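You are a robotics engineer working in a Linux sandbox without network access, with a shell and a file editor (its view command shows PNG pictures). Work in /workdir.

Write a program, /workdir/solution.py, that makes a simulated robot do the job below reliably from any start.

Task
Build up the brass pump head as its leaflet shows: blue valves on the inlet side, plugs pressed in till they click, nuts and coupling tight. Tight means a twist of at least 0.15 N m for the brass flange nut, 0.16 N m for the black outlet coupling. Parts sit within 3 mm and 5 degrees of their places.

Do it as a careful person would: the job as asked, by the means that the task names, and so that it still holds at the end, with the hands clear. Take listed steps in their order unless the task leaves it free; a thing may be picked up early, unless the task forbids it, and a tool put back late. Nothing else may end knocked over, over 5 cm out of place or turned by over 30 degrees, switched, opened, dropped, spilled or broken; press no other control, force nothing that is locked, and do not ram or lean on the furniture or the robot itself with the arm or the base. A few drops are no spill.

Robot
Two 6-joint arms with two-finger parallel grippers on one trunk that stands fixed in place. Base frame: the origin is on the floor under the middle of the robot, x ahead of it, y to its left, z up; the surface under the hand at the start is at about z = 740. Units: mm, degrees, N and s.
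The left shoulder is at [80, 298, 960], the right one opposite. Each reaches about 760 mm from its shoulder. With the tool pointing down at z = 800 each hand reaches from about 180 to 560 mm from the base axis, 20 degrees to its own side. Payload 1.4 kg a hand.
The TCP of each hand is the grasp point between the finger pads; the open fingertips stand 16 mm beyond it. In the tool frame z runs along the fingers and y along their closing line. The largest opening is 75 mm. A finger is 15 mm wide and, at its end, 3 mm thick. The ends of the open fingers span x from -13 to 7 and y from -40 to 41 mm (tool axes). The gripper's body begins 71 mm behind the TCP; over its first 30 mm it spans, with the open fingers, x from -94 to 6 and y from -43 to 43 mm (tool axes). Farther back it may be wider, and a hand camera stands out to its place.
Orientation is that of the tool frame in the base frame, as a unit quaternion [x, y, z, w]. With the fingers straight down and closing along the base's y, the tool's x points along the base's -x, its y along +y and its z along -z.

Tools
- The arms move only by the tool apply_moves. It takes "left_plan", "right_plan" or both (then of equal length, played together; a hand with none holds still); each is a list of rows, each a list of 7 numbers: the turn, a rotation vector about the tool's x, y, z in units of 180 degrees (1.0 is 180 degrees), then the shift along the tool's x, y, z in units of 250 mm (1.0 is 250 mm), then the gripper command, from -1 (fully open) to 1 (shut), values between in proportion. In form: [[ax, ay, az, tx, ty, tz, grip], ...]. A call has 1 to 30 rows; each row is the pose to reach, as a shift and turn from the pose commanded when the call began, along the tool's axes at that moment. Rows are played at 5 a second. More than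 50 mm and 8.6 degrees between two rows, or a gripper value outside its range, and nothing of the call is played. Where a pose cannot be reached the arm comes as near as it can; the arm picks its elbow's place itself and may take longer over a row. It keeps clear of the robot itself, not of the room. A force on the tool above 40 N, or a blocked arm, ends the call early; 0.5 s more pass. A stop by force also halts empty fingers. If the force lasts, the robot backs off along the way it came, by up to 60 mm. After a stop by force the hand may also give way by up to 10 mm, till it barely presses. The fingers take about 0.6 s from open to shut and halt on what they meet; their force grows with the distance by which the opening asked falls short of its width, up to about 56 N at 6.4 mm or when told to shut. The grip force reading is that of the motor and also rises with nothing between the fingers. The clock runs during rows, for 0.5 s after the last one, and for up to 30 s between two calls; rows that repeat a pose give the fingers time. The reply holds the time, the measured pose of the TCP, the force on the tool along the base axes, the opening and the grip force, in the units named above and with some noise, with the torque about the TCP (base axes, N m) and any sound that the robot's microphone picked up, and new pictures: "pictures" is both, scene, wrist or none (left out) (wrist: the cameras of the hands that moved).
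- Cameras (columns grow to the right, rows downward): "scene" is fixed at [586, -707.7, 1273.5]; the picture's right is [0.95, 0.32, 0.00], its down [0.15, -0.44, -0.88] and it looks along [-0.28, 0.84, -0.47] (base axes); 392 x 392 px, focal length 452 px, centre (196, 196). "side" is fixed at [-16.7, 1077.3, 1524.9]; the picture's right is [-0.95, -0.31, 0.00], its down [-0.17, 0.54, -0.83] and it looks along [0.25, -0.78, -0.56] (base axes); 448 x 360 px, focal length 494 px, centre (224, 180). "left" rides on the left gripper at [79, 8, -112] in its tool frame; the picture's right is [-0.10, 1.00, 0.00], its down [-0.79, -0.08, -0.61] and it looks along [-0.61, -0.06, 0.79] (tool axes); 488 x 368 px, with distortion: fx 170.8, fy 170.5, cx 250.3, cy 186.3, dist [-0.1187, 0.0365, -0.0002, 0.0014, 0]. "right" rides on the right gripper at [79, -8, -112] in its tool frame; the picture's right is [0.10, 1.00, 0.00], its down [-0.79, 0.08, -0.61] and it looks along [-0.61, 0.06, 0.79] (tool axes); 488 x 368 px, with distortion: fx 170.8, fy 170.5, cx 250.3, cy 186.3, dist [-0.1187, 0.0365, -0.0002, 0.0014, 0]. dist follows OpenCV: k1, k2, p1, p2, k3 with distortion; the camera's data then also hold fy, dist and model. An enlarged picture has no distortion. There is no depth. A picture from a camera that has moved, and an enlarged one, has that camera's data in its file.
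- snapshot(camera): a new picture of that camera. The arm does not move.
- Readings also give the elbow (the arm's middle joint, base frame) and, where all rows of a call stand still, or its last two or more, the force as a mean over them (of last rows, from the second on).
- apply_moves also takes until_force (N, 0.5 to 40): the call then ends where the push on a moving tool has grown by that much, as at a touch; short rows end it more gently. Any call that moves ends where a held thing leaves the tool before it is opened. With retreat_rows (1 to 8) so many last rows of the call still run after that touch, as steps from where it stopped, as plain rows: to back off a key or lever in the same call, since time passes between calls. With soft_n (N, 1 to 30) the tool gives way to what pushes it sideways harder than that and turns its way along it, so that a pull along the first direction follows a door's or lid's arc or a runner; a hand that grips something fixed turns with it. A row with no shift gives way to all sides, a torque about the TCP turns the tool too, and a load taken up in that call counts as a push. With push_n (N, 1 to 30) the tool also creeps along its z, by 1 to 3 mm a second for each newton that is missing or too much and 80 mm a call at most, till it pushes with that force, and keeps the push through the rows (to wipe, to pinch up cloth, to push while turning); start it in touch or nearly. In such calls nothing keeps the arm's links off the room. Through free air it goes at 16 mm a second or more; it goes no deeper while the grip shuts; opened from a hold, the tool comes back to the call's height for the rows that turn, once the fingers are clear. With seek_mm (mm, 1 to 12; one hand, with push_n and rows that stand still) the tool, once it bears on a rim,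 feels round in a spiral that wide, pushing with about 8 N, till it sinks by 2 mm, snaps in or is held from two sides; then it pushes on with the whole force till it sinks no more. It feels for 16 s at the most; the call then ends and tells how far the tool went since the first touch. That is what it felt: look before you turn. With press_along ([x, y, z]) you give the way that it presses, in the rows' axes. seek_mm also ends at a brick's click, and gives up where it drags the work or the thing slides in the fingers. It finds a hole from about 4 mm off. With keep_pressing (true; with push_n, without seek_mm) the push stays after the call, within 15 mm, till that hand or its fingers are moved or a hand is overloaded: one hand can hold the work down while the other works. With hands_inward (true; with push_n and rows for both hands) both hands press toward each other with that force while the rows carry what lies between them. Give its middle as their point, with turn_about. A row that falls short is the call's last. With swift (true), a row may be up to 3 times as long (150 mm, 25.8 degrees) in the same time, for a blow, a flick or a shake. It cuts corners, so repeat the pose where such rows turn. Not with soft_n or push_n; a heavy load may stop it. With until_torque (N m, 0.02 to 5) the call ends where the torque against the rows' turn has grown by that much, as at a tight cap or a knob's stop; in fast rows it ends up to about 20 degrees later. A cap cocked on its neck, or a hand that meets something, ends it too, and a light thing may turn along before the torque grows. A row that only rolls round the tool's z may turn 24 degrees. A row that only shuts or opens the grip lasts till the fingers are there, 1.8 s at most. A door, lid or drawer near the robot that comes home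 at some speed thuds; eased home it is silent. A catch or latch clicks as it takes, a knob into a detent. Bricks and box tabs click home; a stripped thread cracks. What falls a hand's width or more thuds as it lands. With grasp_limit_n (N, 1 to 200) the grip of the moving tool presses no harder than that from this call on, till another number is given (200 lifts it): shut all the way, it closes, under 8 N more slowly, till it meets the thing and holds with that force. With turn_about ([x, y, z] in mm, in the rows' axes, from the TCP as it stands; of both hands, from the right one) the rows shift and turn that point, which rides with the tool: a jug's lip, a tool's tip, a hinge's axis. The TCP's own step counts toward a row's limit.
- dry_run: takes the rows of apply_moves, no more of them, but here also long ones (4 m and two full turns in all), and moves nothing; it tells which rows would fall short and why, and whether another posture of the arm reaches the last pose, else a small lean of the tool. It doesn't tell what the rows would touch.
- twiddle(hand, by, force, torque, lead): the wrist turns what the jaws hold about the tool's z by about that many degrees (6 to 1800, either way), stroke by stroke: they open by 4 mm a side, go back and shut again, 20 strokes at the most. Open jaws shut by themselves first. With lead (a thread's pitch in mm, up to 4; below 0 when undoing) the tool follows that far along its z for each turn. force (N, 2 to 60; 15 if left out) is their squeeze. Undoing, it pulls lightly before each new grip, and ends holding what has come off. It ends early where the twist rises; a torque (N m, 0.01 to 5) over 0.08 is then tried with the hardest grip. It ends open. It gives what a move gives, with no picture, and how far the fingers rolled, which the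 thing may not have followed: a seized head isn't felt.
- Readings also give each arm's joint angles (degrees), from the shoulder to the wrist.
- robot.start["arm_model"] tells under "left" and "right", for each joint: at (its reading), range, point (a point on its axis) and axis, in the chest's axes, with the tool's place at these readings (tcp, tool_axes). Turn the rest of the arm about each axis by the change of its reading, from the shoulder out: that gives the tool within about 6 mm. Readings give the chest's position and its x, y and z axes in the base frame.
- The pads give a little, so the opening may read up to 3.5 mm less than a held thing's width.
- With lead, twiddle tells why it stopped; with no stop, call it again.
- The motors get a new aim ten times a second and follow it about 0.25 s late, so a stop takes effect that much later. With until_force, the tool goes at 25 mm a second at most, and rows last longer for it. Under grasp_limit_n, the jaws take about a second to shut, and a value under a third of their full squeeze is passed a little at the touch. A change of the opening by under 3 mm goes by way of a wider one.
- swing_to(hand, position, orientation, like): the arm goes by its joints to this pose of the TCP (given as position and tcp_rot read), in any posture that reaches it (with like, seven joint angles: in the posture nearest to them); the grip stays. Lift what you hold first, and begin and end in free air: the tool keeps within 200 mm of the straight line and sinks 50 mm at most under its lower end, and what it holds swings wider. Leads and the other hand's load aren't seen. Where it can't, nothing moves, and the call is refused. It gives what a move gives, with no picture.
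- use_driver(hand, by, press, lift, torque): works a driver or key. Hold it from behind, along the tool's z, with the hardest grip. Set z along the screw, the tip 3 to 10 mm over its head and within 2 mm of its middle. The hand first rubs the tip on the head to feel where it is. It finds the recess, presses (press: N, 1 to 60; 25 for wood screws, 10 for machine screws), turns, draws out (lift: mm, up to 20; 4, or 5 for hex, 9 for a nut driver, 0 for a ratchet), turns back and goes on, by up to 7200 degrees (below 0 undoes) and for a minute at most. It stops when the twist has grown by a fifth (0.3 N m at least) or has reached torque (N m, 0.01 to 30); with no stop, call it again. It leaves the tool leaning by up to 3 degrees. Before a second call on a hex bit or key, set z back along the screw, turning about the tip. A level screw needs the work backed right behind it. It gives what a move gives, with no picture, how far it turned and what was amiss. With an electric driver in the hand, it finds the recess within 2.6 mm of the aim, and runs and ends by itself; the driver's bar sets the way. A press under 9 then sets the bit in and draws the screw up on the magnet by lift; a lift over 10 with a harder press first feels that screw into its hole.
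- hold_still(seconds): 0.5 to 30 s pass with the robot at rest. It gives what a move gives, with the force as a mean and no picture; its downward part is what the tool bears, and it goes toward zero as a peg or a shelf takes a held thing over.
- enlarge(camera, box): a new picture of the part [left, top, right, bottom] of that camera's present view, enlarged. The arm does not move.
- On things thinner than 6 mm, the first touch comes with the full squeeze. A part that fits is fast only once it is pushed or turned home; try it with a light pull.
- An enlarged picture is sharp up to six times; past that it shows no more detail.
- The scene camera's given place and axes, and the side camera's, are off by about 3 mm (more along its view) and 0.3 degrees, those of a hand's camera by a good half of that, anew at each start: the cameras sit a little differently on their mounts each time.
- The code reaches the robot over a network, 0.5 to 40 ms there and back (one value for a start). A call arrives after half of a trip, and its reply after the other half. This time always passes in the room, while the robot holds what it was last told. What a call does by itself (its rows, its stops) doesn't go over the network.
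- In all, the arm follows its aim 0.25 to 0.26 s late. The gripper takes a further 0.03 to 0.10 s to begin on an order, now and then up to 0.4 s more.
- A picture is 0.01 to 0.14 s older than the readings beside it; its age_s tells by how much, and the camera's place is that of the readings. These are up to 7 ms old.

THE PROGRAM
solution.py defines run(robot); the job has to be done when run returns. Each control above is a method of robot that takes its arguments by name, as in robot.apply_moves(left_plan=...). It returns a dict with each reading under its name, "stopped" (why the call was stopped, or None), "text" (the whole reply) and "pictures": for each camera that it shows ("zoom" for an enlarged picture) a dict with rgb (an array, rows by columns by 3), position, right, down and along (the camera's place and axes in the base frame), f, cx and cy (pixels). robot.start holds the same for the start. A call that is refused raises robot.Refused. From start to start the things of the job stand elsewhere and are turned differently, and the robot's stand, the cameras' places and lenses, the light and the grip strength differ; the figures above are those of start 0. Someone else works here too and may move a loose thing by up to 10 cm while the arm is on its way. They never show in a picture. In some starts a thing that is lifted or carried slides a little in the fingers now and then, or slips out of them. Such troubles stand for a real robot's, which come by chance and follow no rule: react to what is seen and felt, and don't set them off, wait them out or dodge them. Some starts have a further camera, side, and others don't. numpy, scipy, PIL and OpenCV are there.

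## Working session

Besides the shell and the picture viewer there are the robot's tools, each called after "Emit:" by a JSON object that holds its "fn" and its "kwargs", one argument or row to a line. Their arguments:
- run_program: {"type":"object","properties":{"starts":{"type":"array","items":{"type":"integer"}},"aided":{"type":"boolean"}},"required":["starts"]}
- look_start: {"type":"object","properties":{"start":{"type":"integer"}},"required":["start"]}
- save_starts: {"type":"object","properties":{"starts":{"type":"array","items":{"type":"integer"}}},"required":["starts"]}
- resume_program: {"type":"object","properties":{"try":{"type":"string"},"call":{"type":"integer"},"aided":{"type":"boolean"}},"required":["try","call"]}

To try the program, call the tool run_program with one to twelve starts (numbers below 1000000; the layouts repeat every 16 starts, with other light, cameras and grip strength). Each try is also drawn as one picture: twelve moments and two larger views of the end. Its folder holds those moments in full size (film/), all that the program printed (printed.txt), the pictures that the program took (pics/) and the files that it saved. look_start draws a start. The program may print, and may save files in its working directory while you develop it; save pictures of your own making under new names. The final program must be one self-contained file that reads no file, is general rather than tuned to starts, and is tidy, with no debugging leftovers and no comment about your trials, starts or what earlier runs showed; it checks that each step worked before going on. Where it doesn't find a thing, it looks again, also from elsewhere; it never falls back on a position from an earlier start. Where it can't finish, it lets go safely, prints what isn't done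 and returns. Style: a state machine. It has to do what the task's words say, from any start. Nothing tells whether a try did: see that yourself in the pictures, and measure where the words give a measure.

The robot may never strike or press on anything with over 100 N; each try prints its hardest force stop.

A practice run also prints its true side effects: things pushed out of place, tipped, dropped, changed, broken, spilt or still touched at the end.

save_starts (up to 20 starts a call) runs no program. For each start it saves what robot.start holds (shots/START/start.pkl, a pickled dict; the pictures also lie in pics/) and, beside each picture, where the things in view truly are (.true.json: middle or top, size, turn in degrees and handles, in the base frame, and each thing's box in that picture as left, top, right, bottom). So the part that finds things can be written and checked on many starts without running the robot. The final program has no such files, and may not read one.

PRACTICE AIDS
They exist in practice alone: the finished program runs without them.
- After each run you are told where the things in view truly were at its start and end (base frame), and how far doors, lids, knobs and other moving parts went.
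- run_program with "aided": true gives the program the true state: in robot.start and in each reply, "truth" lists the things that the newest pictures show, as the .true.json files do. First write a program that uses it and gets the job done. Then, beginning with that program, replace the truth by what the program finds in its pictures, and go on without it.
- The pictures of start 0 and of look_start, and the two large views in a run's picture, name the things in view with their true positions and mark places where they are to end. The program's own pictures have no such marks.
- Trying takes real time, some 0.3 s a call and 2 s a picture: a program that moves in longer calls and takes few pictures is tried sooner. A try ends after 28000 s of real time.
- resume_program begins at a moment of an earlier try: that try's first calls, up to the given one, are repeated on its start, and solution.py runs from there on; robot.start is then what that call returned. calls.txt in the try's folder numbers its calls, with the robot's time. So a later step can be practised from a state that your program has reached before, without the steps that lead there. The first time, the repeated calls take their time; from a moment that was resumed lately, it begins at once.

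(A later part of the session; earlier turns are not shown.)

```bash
    tools = Pose(pivot - np.outer(share * descent, Z)) @ spin(Z, -share * angle) @ Pose(-pivot) @ arm.tool
    path, point = arm.calibration.joints(tools), arm.tool.inv @ pivot
    ways = np.clip(np.gradient(path, axis=0) / (0.15 * DEG), -1, 1) * (np.arange(6) != SHOULDER)
    return arm.play([arm.bearing_down(q, point, 1.5) + FRICTION * way for q, way in zip(path, ways)], **options)
E
cat > src/z_main.py <<'E'
# ----------------------------------------------------------------------------------------------
# The job as a state machine: each state's method does its work and names the next state
# ----------------------------------------------------------------------------------------------


class State(Enum):
    FIND_HEAD = auto()
    SURVEY = auto()
    CHOOSE = auto()
    APPROACH = auto()
    GRASP = auto()
    ALIGN = auto()
    INSERT = auto()
    PRESS = auto()
    RELEASE = auto()
    SCREW = auto()
    CHECK = auto()
    RECOVER = auto()
    FINISH = auto()


class Job:
    def __init__(self, robot):
        self.robot = robot
        self.arms = [Arm(robot, "left"), Arm(robot, "right")]
        self.arm = self.arms[0]
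        self.steps = [(kind, place) for kind in KINDS for place in kind.places]
        self.bench = self.plan = self.held = None
        self.mishaps = self.surveys = self.approaches = 0

    @property
    def kind(self):
        return self.steps[0][0]

    @property
    def seat(self):
        return self.bench.seat(*self.steps[0])

    @property
    def height(self):
        """Of the held part's base over the mat."""
        return (self.arm.tool @ self.held).p[2] - MAT_Z

    def use(self, arm):
        if arm is not self.arm:
            travel(self.bench, self.arm, self.arm.rest)
        self.arm = arm

    def go_to(self, tool):
        load = NO_LOAD if self.held is None else self.kind.load(self.held)
        travel(self.bench, self.arm, self.arm.calibration.joints(tool), load)

    def rise(self, height):
        self.arm.glide(self.arm.tool.shifted(height * Z))

    def plan_for(self, part):
        kind, place = self.steps[0]
        return plan_pick(self.bench, self.arms, part, lambda arm, held: best_seating(self.bench, arm, kind, held, place)[1])

    def watch_work(self):
        """Looks how the part sits in the fingers and where the head is behind it."""
        arm, shape = self.arm, self.kind.shape
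        rim = self.seat.p + (self.kind.rim - self.kind.seat) * Z
        view = arm.look(np.r_[ball(rim, 60), ball(arm.tool @ self.held @ shape.middle, shape.radius + 8)])
        prior = arm.mount.inv @ self.held
        fit = fit_edges(view, shape, prior, prior, spread_about(self.held, PAD, 0.6, [0.5, 0.7, 0.5]))
        slid = fit_shape(view, shape, prior, spread_about(self.held, PAD, [3, 0.6, 3], [0.7, 6, 0.7]))
        note("  held", fit.support, twdeg(prior.twist_to(fit.pose)), "slid", slid.support, twdeg(prior.twist_to(slid.pose)))
        if slid.support > fit.support + 0.06:
            fit = slid
        self.held = arm.mount @ fit.pose
        view.hide(fit.pose @ shape.corners, 1.5)
        return self.bench.sight(arm, view)

    def find_head(self):
        for camera in sorted(self.robot.start["pictures"], key=lambda name: name in ("left", "right")):
            head = find_head(self.robot, camera)
            if head is not None:
                self.bench = Bench(head)
                break
        for arm in self.arms:
            arm.follow([arm.rest])
            arm.anchor()
        if self.bench is None:
            raise Mishap("the pump head wasn't found")
        return State.SURVEY

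    def survey(self):
        self.surveys += 1
        points = self.bench.head @ np.array([(x, side * y, 0) for side in (-1, 1)
                                             for x, y in ((-140, 90), (130, 90), (130, 265), (-140, 265))])
        costs = np.array([[lookout(self.bench, arm, point)[0] + norm(point - arm.chain.foot) / 2000
                           for point in points] for arm in self.arms])
        for k in (1, 0):
            self.use(self.arms[k])
            self.arm.opening = OPEN
            for point in points[(costs.argmin(0) == k) & np.isfinite(costs[k])]:
                travel(self.bench, self.arm, lookout(self.bench, self.arm, point)[1])
                self.bench.sight(self.arm, self.arm.look(self.bench.head @ HEAD.corners))
                self.bench.scan(self.arm, point, 190)
        self.bench.chart()
        return State.CHOOSE

    def choose(self):
        if not self.steps:
            return State.FINISH
        self.approaches = 0
        parts = [part for part in self.bench.parts if part.kind is self.kind]
        for part in sorted(parts, key=lambda p: norm(p.middle - self.seat.p) + 1000 * p.pose.tilt):
            self.plan = self.plan_for(part)
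            if self.plan:
                return State.APPROACH
        if self.surveys >= 2:
            return State.FINISH
        return State.SURVEY

    def approach(self):
        plan, part = self.plan, self.plan.part
        self.use(plan.arm)
        self.arm.opening = plan.opening
        hover = plan.tool.shifted(HOVER * Z)
        for out in (0, 25, 50, 75):
            eye = hover @ self.arm.mount.p + out * X
            if np.isinf(STAND.cast(eye, unit(part.pose @ part.kind.shape.corners - 10 * X - eye))[0]).all():
                break
        self.go_to(hover.shifted(out * (X + 0.5 * Z)))
        self.bench.scan(self.arm, part.middle, 100)
        self.bench.parts = [other for other in self.bench.parts if other is not part]
        alike = [kind for kind in KINDS if kind.stuffs == self.kind.stuffs]
        part = self.bench.inspect(self.arm, part.middle, part.heading, alike)
        self.plan = part and part.kind is self.kind and self.plan_for(part)
        if not self.plan:
            raise Mishap(f"the {self.kind.name} doesn't lie as it did")
        self.approaches += 1
        moved = self.plan.arm is not self.arm or norm(plan.tool.twist_to(self.plan.tool)[3:]) > 35 * DEG
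        return State.APPROACH if moved and self.approaches < 3 else State.GRASP

    def grasp(self):
        plan, kind = self.plan, self.kind
        self.use(plan.arm)
        arm = self.arm
        arm.opening = plan.opening
        off = arm.tool.twist_to(plan.tool.shifted(HOVER * Z))
        if norm(off[:3]) > 5 or norm(off[3:]) > 5 * DEG:
            self.go_to(plan.tool.shifted(HOVER * Z))
        arm.glide(plan.tool, 0.15, rest=1)
        note("  down", arm.tool.p - plan.tool.p)
        arm.grip(0)
        if not kind.width - 4.5 < arm.width < kind.widest + 2:
            raise Mishap(f"the fingers didn't close on the {kind.name}")
        held = arm.tool.inv @ plan.part.pose
        self.held = held.shifted(-Y * (held @ kind.shape.middle)[1])
        self.bench.parts.remove(plan.part)
        self.rise(HOVER)
        return State.ALIGN

    def align(self):
        kind, place = self.steps[0]
        for height in (30, 6):
            tool, cost = best_seating(self.bench, self.arm, kind, self.held, place)
            if not math.isfinite(cost):
                raise Mishap(f"the {kind.name} can't be put in as it is held")
            if height == 30:
                self.go_to(tool.shifted((kind.rim - kind.seat + height) * Z))
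            else:
                part = self.arm.tool @ self.held
                yaw = part.yaw - wrap(part.yaw - self.seat.yaw, math.pi) * (kind is COVERS)
                self.arm.glide(Pose(self.seat.p + (kind.rim - kind.seat + height) * Z) @ spin(Z, yaw) @ self.held.inv, 0.15, rest=1)
            if not self.watch_work():
                raise Mishap("the head doesn't show behind the part")
        return State.INSERT

    def insert(self):
        arm, kind = self.arm, self.kind
        rim = self.seat.shifted((kind.rim - kind.seat) * Z)
        for offset in np.r_[np.zeros((2, 3)), 1.0 * ring(6), 2.0 * ring(10)]:
            trim(arm, self.held, rim.shifted(offset), STUD_Y * (kind is COVERS), 0.5)
            sink(arm, self.held.p, self.height - kind.rim + 7)
            note("  peck", offset[:2], (arm.tool @ self.held).p - rim.p, np.degrees((arm.tool @ self.held).up[:2]),
                 STUD_Y * wrap((arm.tool @ self.held).yaw - rim.yaw, math.pi) * (kind is COVERS), "lead", np.degrees(arm.aim - arm.q))
            if self.height < kind.rim - 3:
                if kind is PLUGS:
                    return State.PRESS
                arm.glide(arm.tool.shifted((kind.entered - 2 - self.height) * Z), 0.1)
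                note("  in", (arm.tool @ self.held).p - rim.p, arm.force)
                if self.height < kind.entered + 2:
                    return State.RELEASE
            self.watch_work()
            sink(arm, self.held.p, self.height - kind.rim - 5)
        raise Mishap(f"the {kind.name} doesn't go in")

    def press(self):
        arm = self.arm
        for force in (4, 7, 10, 13, 16, 19):
            arm.play(np.linspace(arm.aim, arm.bearing_down(arm.q, self.held.p, force), 4)[1:])
            note("  press", force, self.height, arm.heard)
            if "snap" in arm.heard:
                break
        arm.heard = ""
        arm.play(np.linspace(arm.aim, arm.eased, 4)[1:])
        return State.RELEASE

    def release(self):
        self.arm.grip(self.kind.width + 10)
        self.held = None
        self.rise(35)
        return State.CHECK

    def see_seated(self, low, high):
        kind = self.kind
        view = self.arm.look(ball(self.seat @ kind.shape.middle, max(55, kind.shape.radius + 10)))
        self.bench.sight(self.arm, view)
        place = self.seat.shifted(((low + high) / 2 - kind.seat) * Z)
        fit = fit_shape(view, kind.shape, view.pose.inv @ place, spread([0.3, 0.3, 1 + (high - low) / 2], [0.3, 0.3, 20 if kind is NUTS else 0.3]))
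        pose = view.pose @ fit.pose
        note("  seated", fit.support, fit.count, (self.seat.inv @ pose).p, np.degrees(pose.yaw))
        return pose

    def check(self):
        kind = self.kind
        self.last = self.see_seated(kind.seat, kind.entered if kind.twist else kind.seat)
        if kind.twist:
            return State.SCREW
        self.bench.build_in(*self.steps.pop(0))
        self.surveys = self.mishaps = 0
        return State.CHOOSE

    def screw(self):
        return State.FINISH

    def recover(self):
        return State.FINISH

    def finish(self):
        for kind, place in self.steps[:1]:
            print(f"not done: {kind.name} at {place}")
        return None


def run(robot):
    job, state = Job(robot), State.FIND_HEAD
    while state is not None:
        try:
            state = getattr(job, state.name.lower())()
        except (Mishap, robot.Refused) as trouble:
            print(f"{state.name}: {trouble}")
            state = None if state is State.FINISH else State.RECOVER
E
cat > tools/hook.py <<'E'
# ---- development hook (not in the final program)
import pickle, time, traceback, base64, zlib
np.set_printoptions(precision=2, suppress=True, linewidth=200)
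LOG=[]; FITS=[]; NOTES=[]; SNAPS={}; STATE=dict(t=0)
def note(*a):
    NOTES.append(f"[{len(LOG)} {STATE['t']:.0f}s] "+' '.join(f'{x:.2f}' if isinstance(x,(float,np.floating)) else ' '.join(str(x).split()).replace('[ ','[').replace(' ]',']') if isinstance(x,np.ndarray) else str(x) for x in a))
def twdeg(t): return np.r_[t[:3],np.degrees(t[3:])]
def peek(robot,c,r=45,cam='scene'):
    lens=robot.start['pictures'].get(cam); b=lens and picture_box(lens,camera_pose(lens).inv@ball(c,r))
    return b and robot.enlarge(camera=cam,box=b)['pictures']['zoom']
class Rec:
    def __init__(s, robot):
        s.r=robot; s.start=robot.start; s.Refused=robot.Refused
        if RESUME:
            pics={c:dict(p,rgb=np.zeros(p['rgb'],np.uint8)) for c,p in RESUME['start']['pictures'].items()}
            s.start={**RESUME['start'],**{k:v for k,v in robot.start.items() if k!='arm_model'},'pictures':pics}
    def __getattr__(s, name):
        def f(**kw):
            t0=time.time()
            try: rep=getattr(s.r,name)(**kw)
            except s.Refused as e: note('   >> refused',name,e); raise
            d={k:v for k,v in rep.items() if k!='pictures'}; STATE['t']=rep.get('t',STATE['t'])
            d['pictures']={c:{a:b for a,b in p.items() if a!='rgb'} for c,p in rep.get('pictures',{}).items()}
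            LOG.append(dict(n=len(LOG)+1,name=name,kw=kw,rep=d,dt=time.time()-t0))
            extra=[l for l in rep['text'].split('\n') if not l.startswith(('t:','left_','right_','chest','left joints allow','right joints allow'))]
            if extra and name not in('enlarge','snapshot','dry_run'): note('   >>',name,' | '.join(extra))
            return rep
        return f
_View_init=View.__init__
def _vi(s,*a,**k): _View_init(s,*a,**k); s.n=len(LOG); LOG[-1]['cam']=(s.pose.p,s.pose.R,s.doubt)
View.__init__=_vi
_fit_edges=fit_edges
def fit_edges(view,shape,start,prior,covariance,*a,**k):
    f=_fit_edges(view,shape,start,prior,covariance,*a,**k)
    name=next((n for n,v in globals().items() if v is shape),'HEAD')
    old=[i for i in range(max(0,len(FITS)-8),len(FITS)) if FITS[i]['n']==view.n and FITS[i]['name']==name]
    if old and FITS[old[0]]['support']>=f.support: return f
    if old: FITS.pop(old[0])
    FITS.append(dict(n=view.n,name=name,pix=visible_edges(view,shape,f.pose)[1].astype(np.float32),support=f.support,count=f.count,pose=(f.pose.p,f.pose.R),prior=(prior.p,prior.R),cov=covariance,cam=(view.pose.p,view.pose.R),hidden=cv2.imencode('.png',view.hidden)[1]))
    return f
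def _wrap(owner,name,after):
    old=getattr(owner,name) if owner else globals()[name]
    def new(*a,**k): r=old(*a,**k); after(r,*a); return r
    setattr(owner,name,new) if owner else globals().__setitem__(name,new)
_wrap(None,'identify',lambda p,v,pt,h,ks:note('  identify',p.kind.name,p.score,p.middle.round(1),'tilt',round(p.pose.tilt/DEG),'heading',round(p.heading/DEG)) if STATE.get('state')!='survey' or p.score<.66 and p.score>.5 or p.pose.tilt>.03 else 0)
_wrap(None,'plan_pick',lambda p,*a:note('  plan',*((p.arm.side,p.cost,np.degrees(p.arm.calibration.joints(p.tool)).round(),'lean',round(180-p.tool.tilt/DEG)) if p else (None,))))
_learn=Arm.learn
def _l(s,v,f,pl):
    t=s.tool; _learn(s,v,f,pl)
    if norm(s.tool.p-t.p)>1.2 and STATE.get('state')!='survey' or f.support<.6: note('  sight',f.support,f.count,s.tool.p-t.p)
Arm.learn=_l
def _snap(j):
    b=j.bench
    SNAPS[len(LOG)]=dict(head=(b.head.p,b.head.R),parts=[(KINDS.index(p.kind),p.pose.p,p.pose.R,p.score) for p in b.parts],clear=np.packbits(b.clear),steps=[(KINDS.index(k),p) for k,p in j.steps],arm=j.arms.index(j.arm),
        arms=[dict(q=a.q,aim=a.aim,opening=a.opening,width=a.width,state=a.calibration.state.copy(),cov=a.calibration.covariance.copy(),seen=a.calibration.seen_at) for a in j.arms],state=STATE['state'])
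def _restore(j):
    S=RESUME; b=j.bench=Bench(Pose(*S['head'])); b.parts=[Part(KINDS[k],Pose(p,R),s) for k,p,R,s in S['parts']]
    b.clear=np.unpackbits(S['clear']).reshape(b.clear.shape)>0; b.chart(); left=[(KINDS[k],p) for k,p in S['steps']]
    for st in j.steps:
        if st not in left: b.build_in(*st)
    j.steps=left; j.arm=j.arms[S['arm']]
    for a,d in zip(j.arms,S['arms']):
        a.q,a.aim,a.opening,a.width=d['q'],d['aim'],d['opening'],d['width']; c=a.calibration; c.state,c.covariance,c.seen_at=d['state'],d['cov'],d['seen']
    return State[S['state'].upper()]
def _state(name):
    old=getattr(Job,name)
    def new(j):
        if name=='find_head' and RESUME: return _restore(j)
        STATE['state']=name; STATE['job']=j
        if name in('choose','screw','check'): _snap(j)
        note(name.upper(),*((j.kind.name,j.steps[0][1]) if name=='choose' and j.steps else ()))
        try: r=old(j)
        except (Mishap,j.robot.Refused) as e: note('MISHAP',e); raise
        if name=='survey': note('  parts',[sum(p.kind is k for p in j.bench.parts) for k in KINDS],j.bench.head.p)
        return r
    setattr(Job,name,new)
for _s in State: _state(_s.name.lower())
_run=run
def run(robot):
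    robot=Rec(robot); t0=time.time(); c0=time.process_time()
    try: _run(robot)
    except BaseException: print(traceback.format_exc()[-1200:]); note(traceback.format_exc())
    finally:
        st={k:v for k,v in robot.start.items() if k!='pictures'}; st['pictures']={c:dict(p,rgb=np.shape(p['rgb'])) for c,p in robot.start['pictures'].items()}
        pickle.dump((st,LOG,FITS),open('log.pkl','wb')); pickle.dump((st,SNAPS),open('snaps.pkl','wb')); open('notes.txt','w').write('\n'.join(NOTES)+'\n')
        print(f"calls {len(LOG)} sim {STATE['t']:.0f} real {time.time()-t0:.0f} cpu {time.process_time()-c0:.0f}")
E
cat > tools/build.py <<'E'
"""python3 tools/build.py [final] [exp/foo.py] [RUN:CALL to resume from a snapshot]  -> solution.py   (final strips note()/peek() statements)"""
import sys,glob,pickle,zlib,base64,ast
args=sys.argv[1:]; final='final' in args
files=sorted(glob.glob('/workdir/src/[a-z]_*.py'))+[a for a in args if a.endswith('.py')]
text='\n\n\n'.join(open(f).read().strip('\n') for f in files)+'\n'
if final:
    drop=set()
    for n in ast.walk(ast.parse(text)):
        if isinstance(n,ast.Expr) and isinstance(n.value,ast.Call) and getattr(n.value.func,'id','') in('note','peek'): drop|=set(range(n.lineno,n.end_lineno+1))
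    text=''.join(l for k,l in enumerate(text.splitlines(True),1) if k not in drop)
else:
    res='None'
    for a in args:
        if ':' in a:
            r,c=a.split(':'); st,S=pickle.load(open(glob.glob(f'/workdir/runs/{r}*')[0]+'/snaps.pkl','rb'))
            res='pickle.loads(zlib.decompress(base64.b64decode(%r)))'%base64.b64encode(zlib.compress(pickle.dumps(dict(S[int(c)],start=st))))
    text+='\n\n'+open('/workdir/tools/hook.py').read()+'RESUME='+res+'\n'
open('/workdir/solution.py','w').write(text); compile(text,'solution.py','exec'); print('built',args,text.count('\n'))
E
python3 tools/build.py; cat > /tmp/m.py <<'E'
from dev import *
def note(*a): pass
class R: pass
r='012_start28'; st,LOG,FITS,P=getrun(r); H,D=pickle.load(open(f'runs/{r}/data.pkl','rb'))
rb=R(); rb.start=pickle.load(open('shots/12/start.pkl','rb')); arms=[Arm(rb,'left'),Arm(rb,'right')]; b=Bench(Pose(*H))
W=[d for d in D if d['wide']]; pts=[b.head@np.array([x,s*y,0.]) for s in(1,-1) for x,y in((-140,90),(130,90),(130,265),(-140,265))]
class A:
    def look(s,p,l=0):
        v=View(load(P[d['n']]),Pose(*d['cam']),d['doubt']); v.hidden=cv2.imdecode(d['hidden'],0); return v
t=time.time()
for d,c in zip(W,pts): b.scan(A(),c,190)
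b.chart(); print(time.time()-t)
for p in b.parts:
    t=time.time(); pl=plan_pick(b,arms,p,lambda a,h:best_seating(b,a,p.kind,h,p.kind.places[0])[1])
    print(p.kind.name,p.middle.round(),round(p.score,2),round(p.pose.tilt/DEG),pl and (pl.arm.side,round(pl.cost,1),np.degrees(pl.arm.calibration.joints(pl.tool)).round(),round(180-pl.tool.tilt/DEG)),round(time.time()-t,1))
for k in (NUTS,COUPLINGS):
    for pl in k.places: a,*x=plan_strokes(b,arms,k,pl); print(a.side,np.degrees(x))
tile([np.dstack([b.clear*120,(b.to_low<0)*200,(b.to_tall<0)*255]).astype(np.uint8)],'view/a.png')
E
./py /tmp/m.py
```

```text
built [] 1629
25.677748441696167
cover [285.  56. 752.] 0.76 8 ('left', np.float64(6.4), array([-51.,  28., 123.,  18.,   3.,  43.]), 11) 0.7
blue valve [270. 193. 755.] 0.79 0 ('left', np.float64(5.1), array([-25.,  21., 132.,  27.,   0., -10.]), 0) 0.4
plug [219. 206. 750.] 0.82 0 ('left', np.float64(5.0), array([-28.,  14., 145.,  21.,   0., -13.]), 0) 0.2
red valve [341. 232. 755.] 0.86 0 ('left', np.float64(5.2), array([-12.,  22., 129.,  21.,  -7., -42.]), 10) 0.3
plug [425. 249. 750.] 0.82 0 ('left', np.float64(4.9), array([ -4.,  42.,  97.,  41.,   0., -34.]), 0) 0.3
plug [295. 262. 750.] 0.87 0 ('left', np.float64(4.9), array([-12.,  22., 132.,  25.,  -0.,  18.]), 0) 0.3
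nut [515. -18. 747.] 0.84 0 ('left', np.float64(5.4), array([-33.,  58.,  70.,  23.,  11.,  20.]), 30) 0.1
nut [505.  29. 747.] 0.82 0 ('left', np.float64(5.2), array([-31.,  58.,  67.,  36.,   7.,  21.]), 20) 0.1
plug [509.  90. 750.] 0.82 0 ('left', np.float64(5.2), array([-25.,  51.,  79.,  29.,  -4., -10.]), 20) 0.2
plug [634. 285. 750.] 0.79 0 ('left', np.float64(5.7), array([-2., 54., 82.,  3., -1., -1.]), 40) 0.1
blue valve [487. 360. 755.] 0.59 0 ('left', np.float64(5.1), array([ 8., 46., 87., 37., -1., -7.]), 10) 0.2
red valve [571. 417. 755.] 0.87 0 ('left', np.float64(5.4), array([13., 49., 85., 15., -1., -2.]), 30) 0.1
plug [171. 290. 750.] 0.74 0 ('left', np.float64(7.1), array([ -3.,  27., 140.,  38.,   1.,  -2.]), 24) 0.0
blue valve [322. 364. 755.] 0.79 0 ('left', np.float64(5.1), array([ 14.,  27., 123.,  30.,   0.,  -1.]), 0) 0.2
red valve [235. 419. 755.] 0.85 0 ('left', np.float64(5.3), array([ 33.,  17., 138.,  25.,  -0.,   3.]), 0) 0.2
red valve [279. 484. 750.] 0.63 86 ('left', np.float64(6.7), array([ 15.,  24., 146.,   4., -24., 103.]), 24) 0.1
jetter [ 385. -122.  753.] 0.79 0 ('right', np.float64(4.9), array([ 27.,  35., 107.,  35.,   9.,  72.]), 10) 0.3
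cover [173.  48. 746.] 0.6 7 None 0.1
coupling [ 460. -138.  765.] 0.57 0 ('right', np.float64(4.7), array([21., 47., 87., 42.,  9., 65.]), 10) 0.3
nut [ 275. -236.  747.] 0.8 0 ('right', np.float64(4.9), array([ 14.,  22., 136.,  22.,  -0.,  15.]), 0) 0.2
nut [ 272. -179.  747.] 0.82 0 ('right', np.float64(4.9), array([ 31.,  25., 131.,  24.,   0.,  -9.]), 0) 0.2
right [ 10.  134.2 -45.8]
left [   0.     66.21 -113.79]
right [ 20.   129.74 -50.26]
left [   0.     64.38 -115.62]
right [  0.   116.69 -63.31]
```

View /workdir/view/a.png

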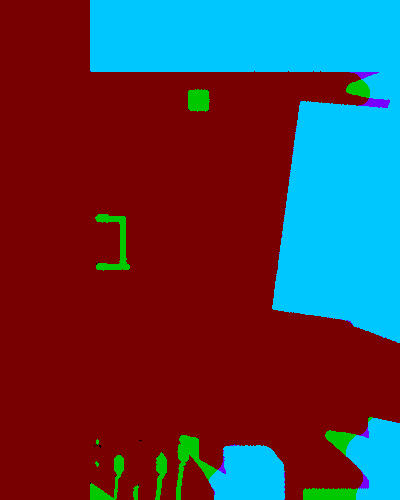

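```bash
cd /workdir && ls && wc -l src/* tools/* && cat tools/build.py tools/hook.py
```

```text
exp
pics
py
runs
shots
solution.py
src
start0
tools
view
  116 src/a_geometry.py
  194 src/b_shapes.py
  219 src/c_vision.py
  254 src/d_arm.py
   33 src/e_room.py
   96 src/f_parts.py
  151 src/g_bench.py
  158 src/h_plan.py
   54 src/i_skills.py
  247 src/z_main.py
   30 tools/ba.py
   18 tools/build.py
   19 tools/d8.py
   34 tools/dev.py
   86 tools/hook.py
   25 tools/idtest.py
   42 tools/io_.py
   14 tools/mont.py
    8 tools/parts.py
   17 tools/show.py
 1815 total
"""python3 tools/build.py [final] [exp/foo.py] [RUN:CALL to resume from a snapshot]  -> solution.py   (final strips note()/peek() statements)"""
import sys,glob,pickle,zlib,base64,ast
args=sys.argv[1:]; final='final' in args
files=sorted(glob.glob('/workdir/src/[a-z]_*.py'))+[a for a in args if a.endswith('.py')]
text='\n\n\n'.join(open(f).read().strip('\n') for f in files)+'\n'
if final:
    drop=set()
    for n in ast.walk(ast.parse(text)):
        if isinstance(n,ast.Expr) and isinstance(n.value,ast.Call) and getattr(n.value.func,'id','') in('note','peek'): drop|=set(range(n.lineno,n.end_lineno+1))
    text=''.join(l for k,l in enumerate(text.splitlines(True),1) if k not in drop)
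else:
    res='None'
    for a in args:
        if ':' in a:
            r,c=a.split(':'); st,S=pickle.load(open(glob.glob(f'/workdir/runs/{r}*')[0]+'/snaps.pkl','rb'))
            res='pickle.loads(zlib.decompress(base64.b64decode(%r)))'%base64.b64encode(zlib.compress(pickle.dumps(dict(S[int(c)],start=st))))
    text+='\n\n'+open('/workdir/tools/hook.py').read()+'RESUME='+res+'\n'
open('/workdir/solution.py','w').write(text); compile(text,'solution.py','exec'); print('built',args,text.count('\n'))
# ---- development hook (not in the final program)
import pickle, time, traceback, base64, zlib
np.set_printoptions(precision=2, suppress=True, linewidth=200)
LOG=[]; FITS=[]; NOTES=[]; SNAPS={}; STATE=dict(t=0)
def note(*a):
    NOTES.append(f"[{len(LOG)} {STATE['t']:.0f}s] "+' '.join(f'{x:.2f}' if isinstance(x,(float,np.floating)) else ' '.join(str(x).split()).replace('[ ','[').replace(' ]',']') if isinstance(x,np.ndarray) else str(x) for x in a))
def twdeg(t): return np.r_[t[:3],np.degrees(t[3:])]
def peek(robot,c,r=45,cam='scene'):
    lens=robot.start['pictures'].get(cam); b=lens and picture_box(lens,camera_pose(lens).inv@ball(c,r))
    return b and robot.enlarge(camera=cam,box=b)['pictures']['zoom']
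class Rec:
    def __init__(s, robot):
        s.r=robot; s.start=robot.start; s.Refused=robot.Refused
        if RESUME:
            pics={c:dict(p,rgb=np.zeros(p['rgb'],np.uint8)) for c,p in RESUME['start']['pictures'].items()}
            s.start={**RESUME['start'],**{k:v for k,v in robot.start.items() if k!='arm_model'},'pictures':pics}
    def __getattr__(s, name):
        def f(**kw):
            t0=time.time()
            try: rep=getattr(s.r,name)(**kw)
            except s.Refused as e: note('   >> refused',name,e); raise
            d={k:v for k,v in rep.items() if k!='pictures'}; STATE['t']=rep.get('t',STATE['t'])
            d['pictures']={c:{a:b for a,b in p.items() if a!='rgb'} for c,p in rep.get('pictures',{}).items()}
            LOG.append(dict(n=len(LOG)+1,name=name,kw=kw,rep=d,dt=time.time()-t0))
            extra=[l for l in rep['text'].split('\n') if not l.startswith(('t:','left_','right_','chest','left joints allow','right joints allow'))]
            if extra and name not in('enlarge','snapshot','dry_run'): note('   >>',name,' | '.join(extra))
            return rep
        return f
_View_init=View.__init__
def _vi(s,*a,**k): _View_init(s,*a,**k); s.n=len(LOG); LOG[-1]['cam']=(s.pose.p,s.pose.R,s.doubt)
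View.__init__=_vi
_fit_edges=fit_edges
def fit_edges(view,shape,start,prior,covariance,*a,**k):
    f=_fit_edges(view,shape,start,prior,covariance,*a,**k)
    name=next((n for n,v in globals().items() if v is shape),'HEAD')
    old=[i for i in range(max(0,len(FITS)-8),len(FITS)) if FITS[i]['n']==view.n and FITS[i]['name']==name]
    if old and FITS[old[0]]['support']>=f.support: return f
    if old: FITS.pop(old[0])
    FITS.append(dict(n=view.n,name=name,pix=visible_edges(view,shape,f.pose)[1].astype(np.float32),support=f.support,count=f.count,pose=(f.pose.p,f.pose.R),prior=(prior.p,prior.R),cov=covariance,cam=(view.pose.p,view.pose.R),hidden=cv2.imencode('.png',view.hidden)[1]))
    return f
def _wrap(owner,name,after):
    old=getattr(owner,name) if owner else globals()[name]
    def new(*a,**k): r=old(*a,**k); after(r,*a); return r
    setattr(owner,name,new) if owner else globals().__setitem__(name,new)
_wrap(None,'identify',lambda p,v,pt,h,ks:note('  identify',p.kind.name,p.score,p.middle.round(1),'tilt',round(p.pose.tilt/DEG),'heading',round(p.heading/DEG)) if STATE.get('state')!='survey' or p.score<.66 and p.score>.5 or p.pose.tilt>.03 else 0)
_wrap(None,'plan_pick',lambda p,*a:note('  plan',*((p.arm.side,p.cost,np.degrees(p.arm.calibration.joints(p.tool)).round(),'lean',round(180-p.tool.tilt/DEG)) if p else (None,))))
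_learn=Arm.learn
def _l(s,v,f,pl):
    t=s.tool; _learn(s,v,f,pl)
    if norm(s.tool.p-t.p)>1.2 and STATE.get('state')!='survey' or f.support<.6: note('  sight',f.support,f.count,s.tool.p-t.p)
Arm.learn=_l
def _snap(j):
    b=j.bench
    SNAPS[len(LOG)]=dict(head=(b.head.p,b.head.R),parts=[(KINDS.index(p.kind),p.pose.p,p.pose.R,p.score) for p in b.parts],clear=np.packbits(b.clear),steps=[(KINDS.index(k),p) for k,p in j.steps],arm=j.arms.index(j.arm),
        arms=[dict(q=a.q,aim=a.aim,opening=a.opening,width=a.width,state=a.calibration.state.copy(),cov=a.calibration.covariance.copy(),seen=a.calibration.seen_at) for a in j.arms],state=STATE['state'])
def _restore(j):
    S=RESUME; b=j.bench=Bench(Pose(*S['head'])); b.parts=[Part(KINDS[k],Pose(p,R),s) for k,p,R,s in S['parts']]
    b.clear=np.unpackbits(S['clear']).reshape(b.clear.shape)>0; b.chart(); left=[(KINDS[k],p) for k,p in S['steps']]
    for st in j.steps:
        if st not in left: b.build_in(*st)
    j.steps=left; j.arm=j.arms[S['arm']]
    for a,d in zip(j.arms,S['arms']):
        a.q,a.aim,a.opening,a.width=d['q'],d['aim'],d['opening'],d['width']; c=a.calibration; c.state,c.covariance,c.seen_at=d['state'],d['cov'],d['seen']
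    return State[S['state'].upper()]
def _state(name):
    old=getattr(Job,name)
    def new(j):
        if name=='find_head' and RESUME: return _restore(j)
        STATE['state']=name; STATE['job']=j
        if name in('choose','screw','check'): _snap(j)
        note(name.upper(),*((j.kind.name,j.steps[0][1]) if name=='choose' and j.steps else ()))
        try: r=old(j)
        except (Mishap,j.robot.Refused) as e: note('MISHAP',e); raise
        if name=='survey': note('  parts',[sum(p.kind is k for p in j.bench.parts) for k in KINDS],j.bench.head.p)
        return r
    setattr(Job,name,new)
for _s in State: _state(_s.name.lower())
_run=run
def run(robot):
    robot=Rec(robot); t0=time.time(); c0=time.process_time()
    try: _run(robot)
    except BaseException: print(traceback.format_exc()[-1200:]); note(traceback.format_exc())
    finally:
        st={k:v for k,v in robot.start.items() if k!='pictures'}; st['pictures']={c:dict(p,rgb=np.shape(p['rgb'])) for c,p in robot.start['pictures'].items()}
        pickle.dump((st,LOG,FITS),open('log.pkl','wb')); pickle.dump((st,SNAPS),open('snaps.pkl','wb')); open('notes.txt','w').write('\n'.join(NOTES)+'\n')
        print(f"calls {len(LOG)} sim {STATE['t']:.0f} real {time.time()-t0:.0f} cpu {time.process_time()-c0:.0f}")
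```

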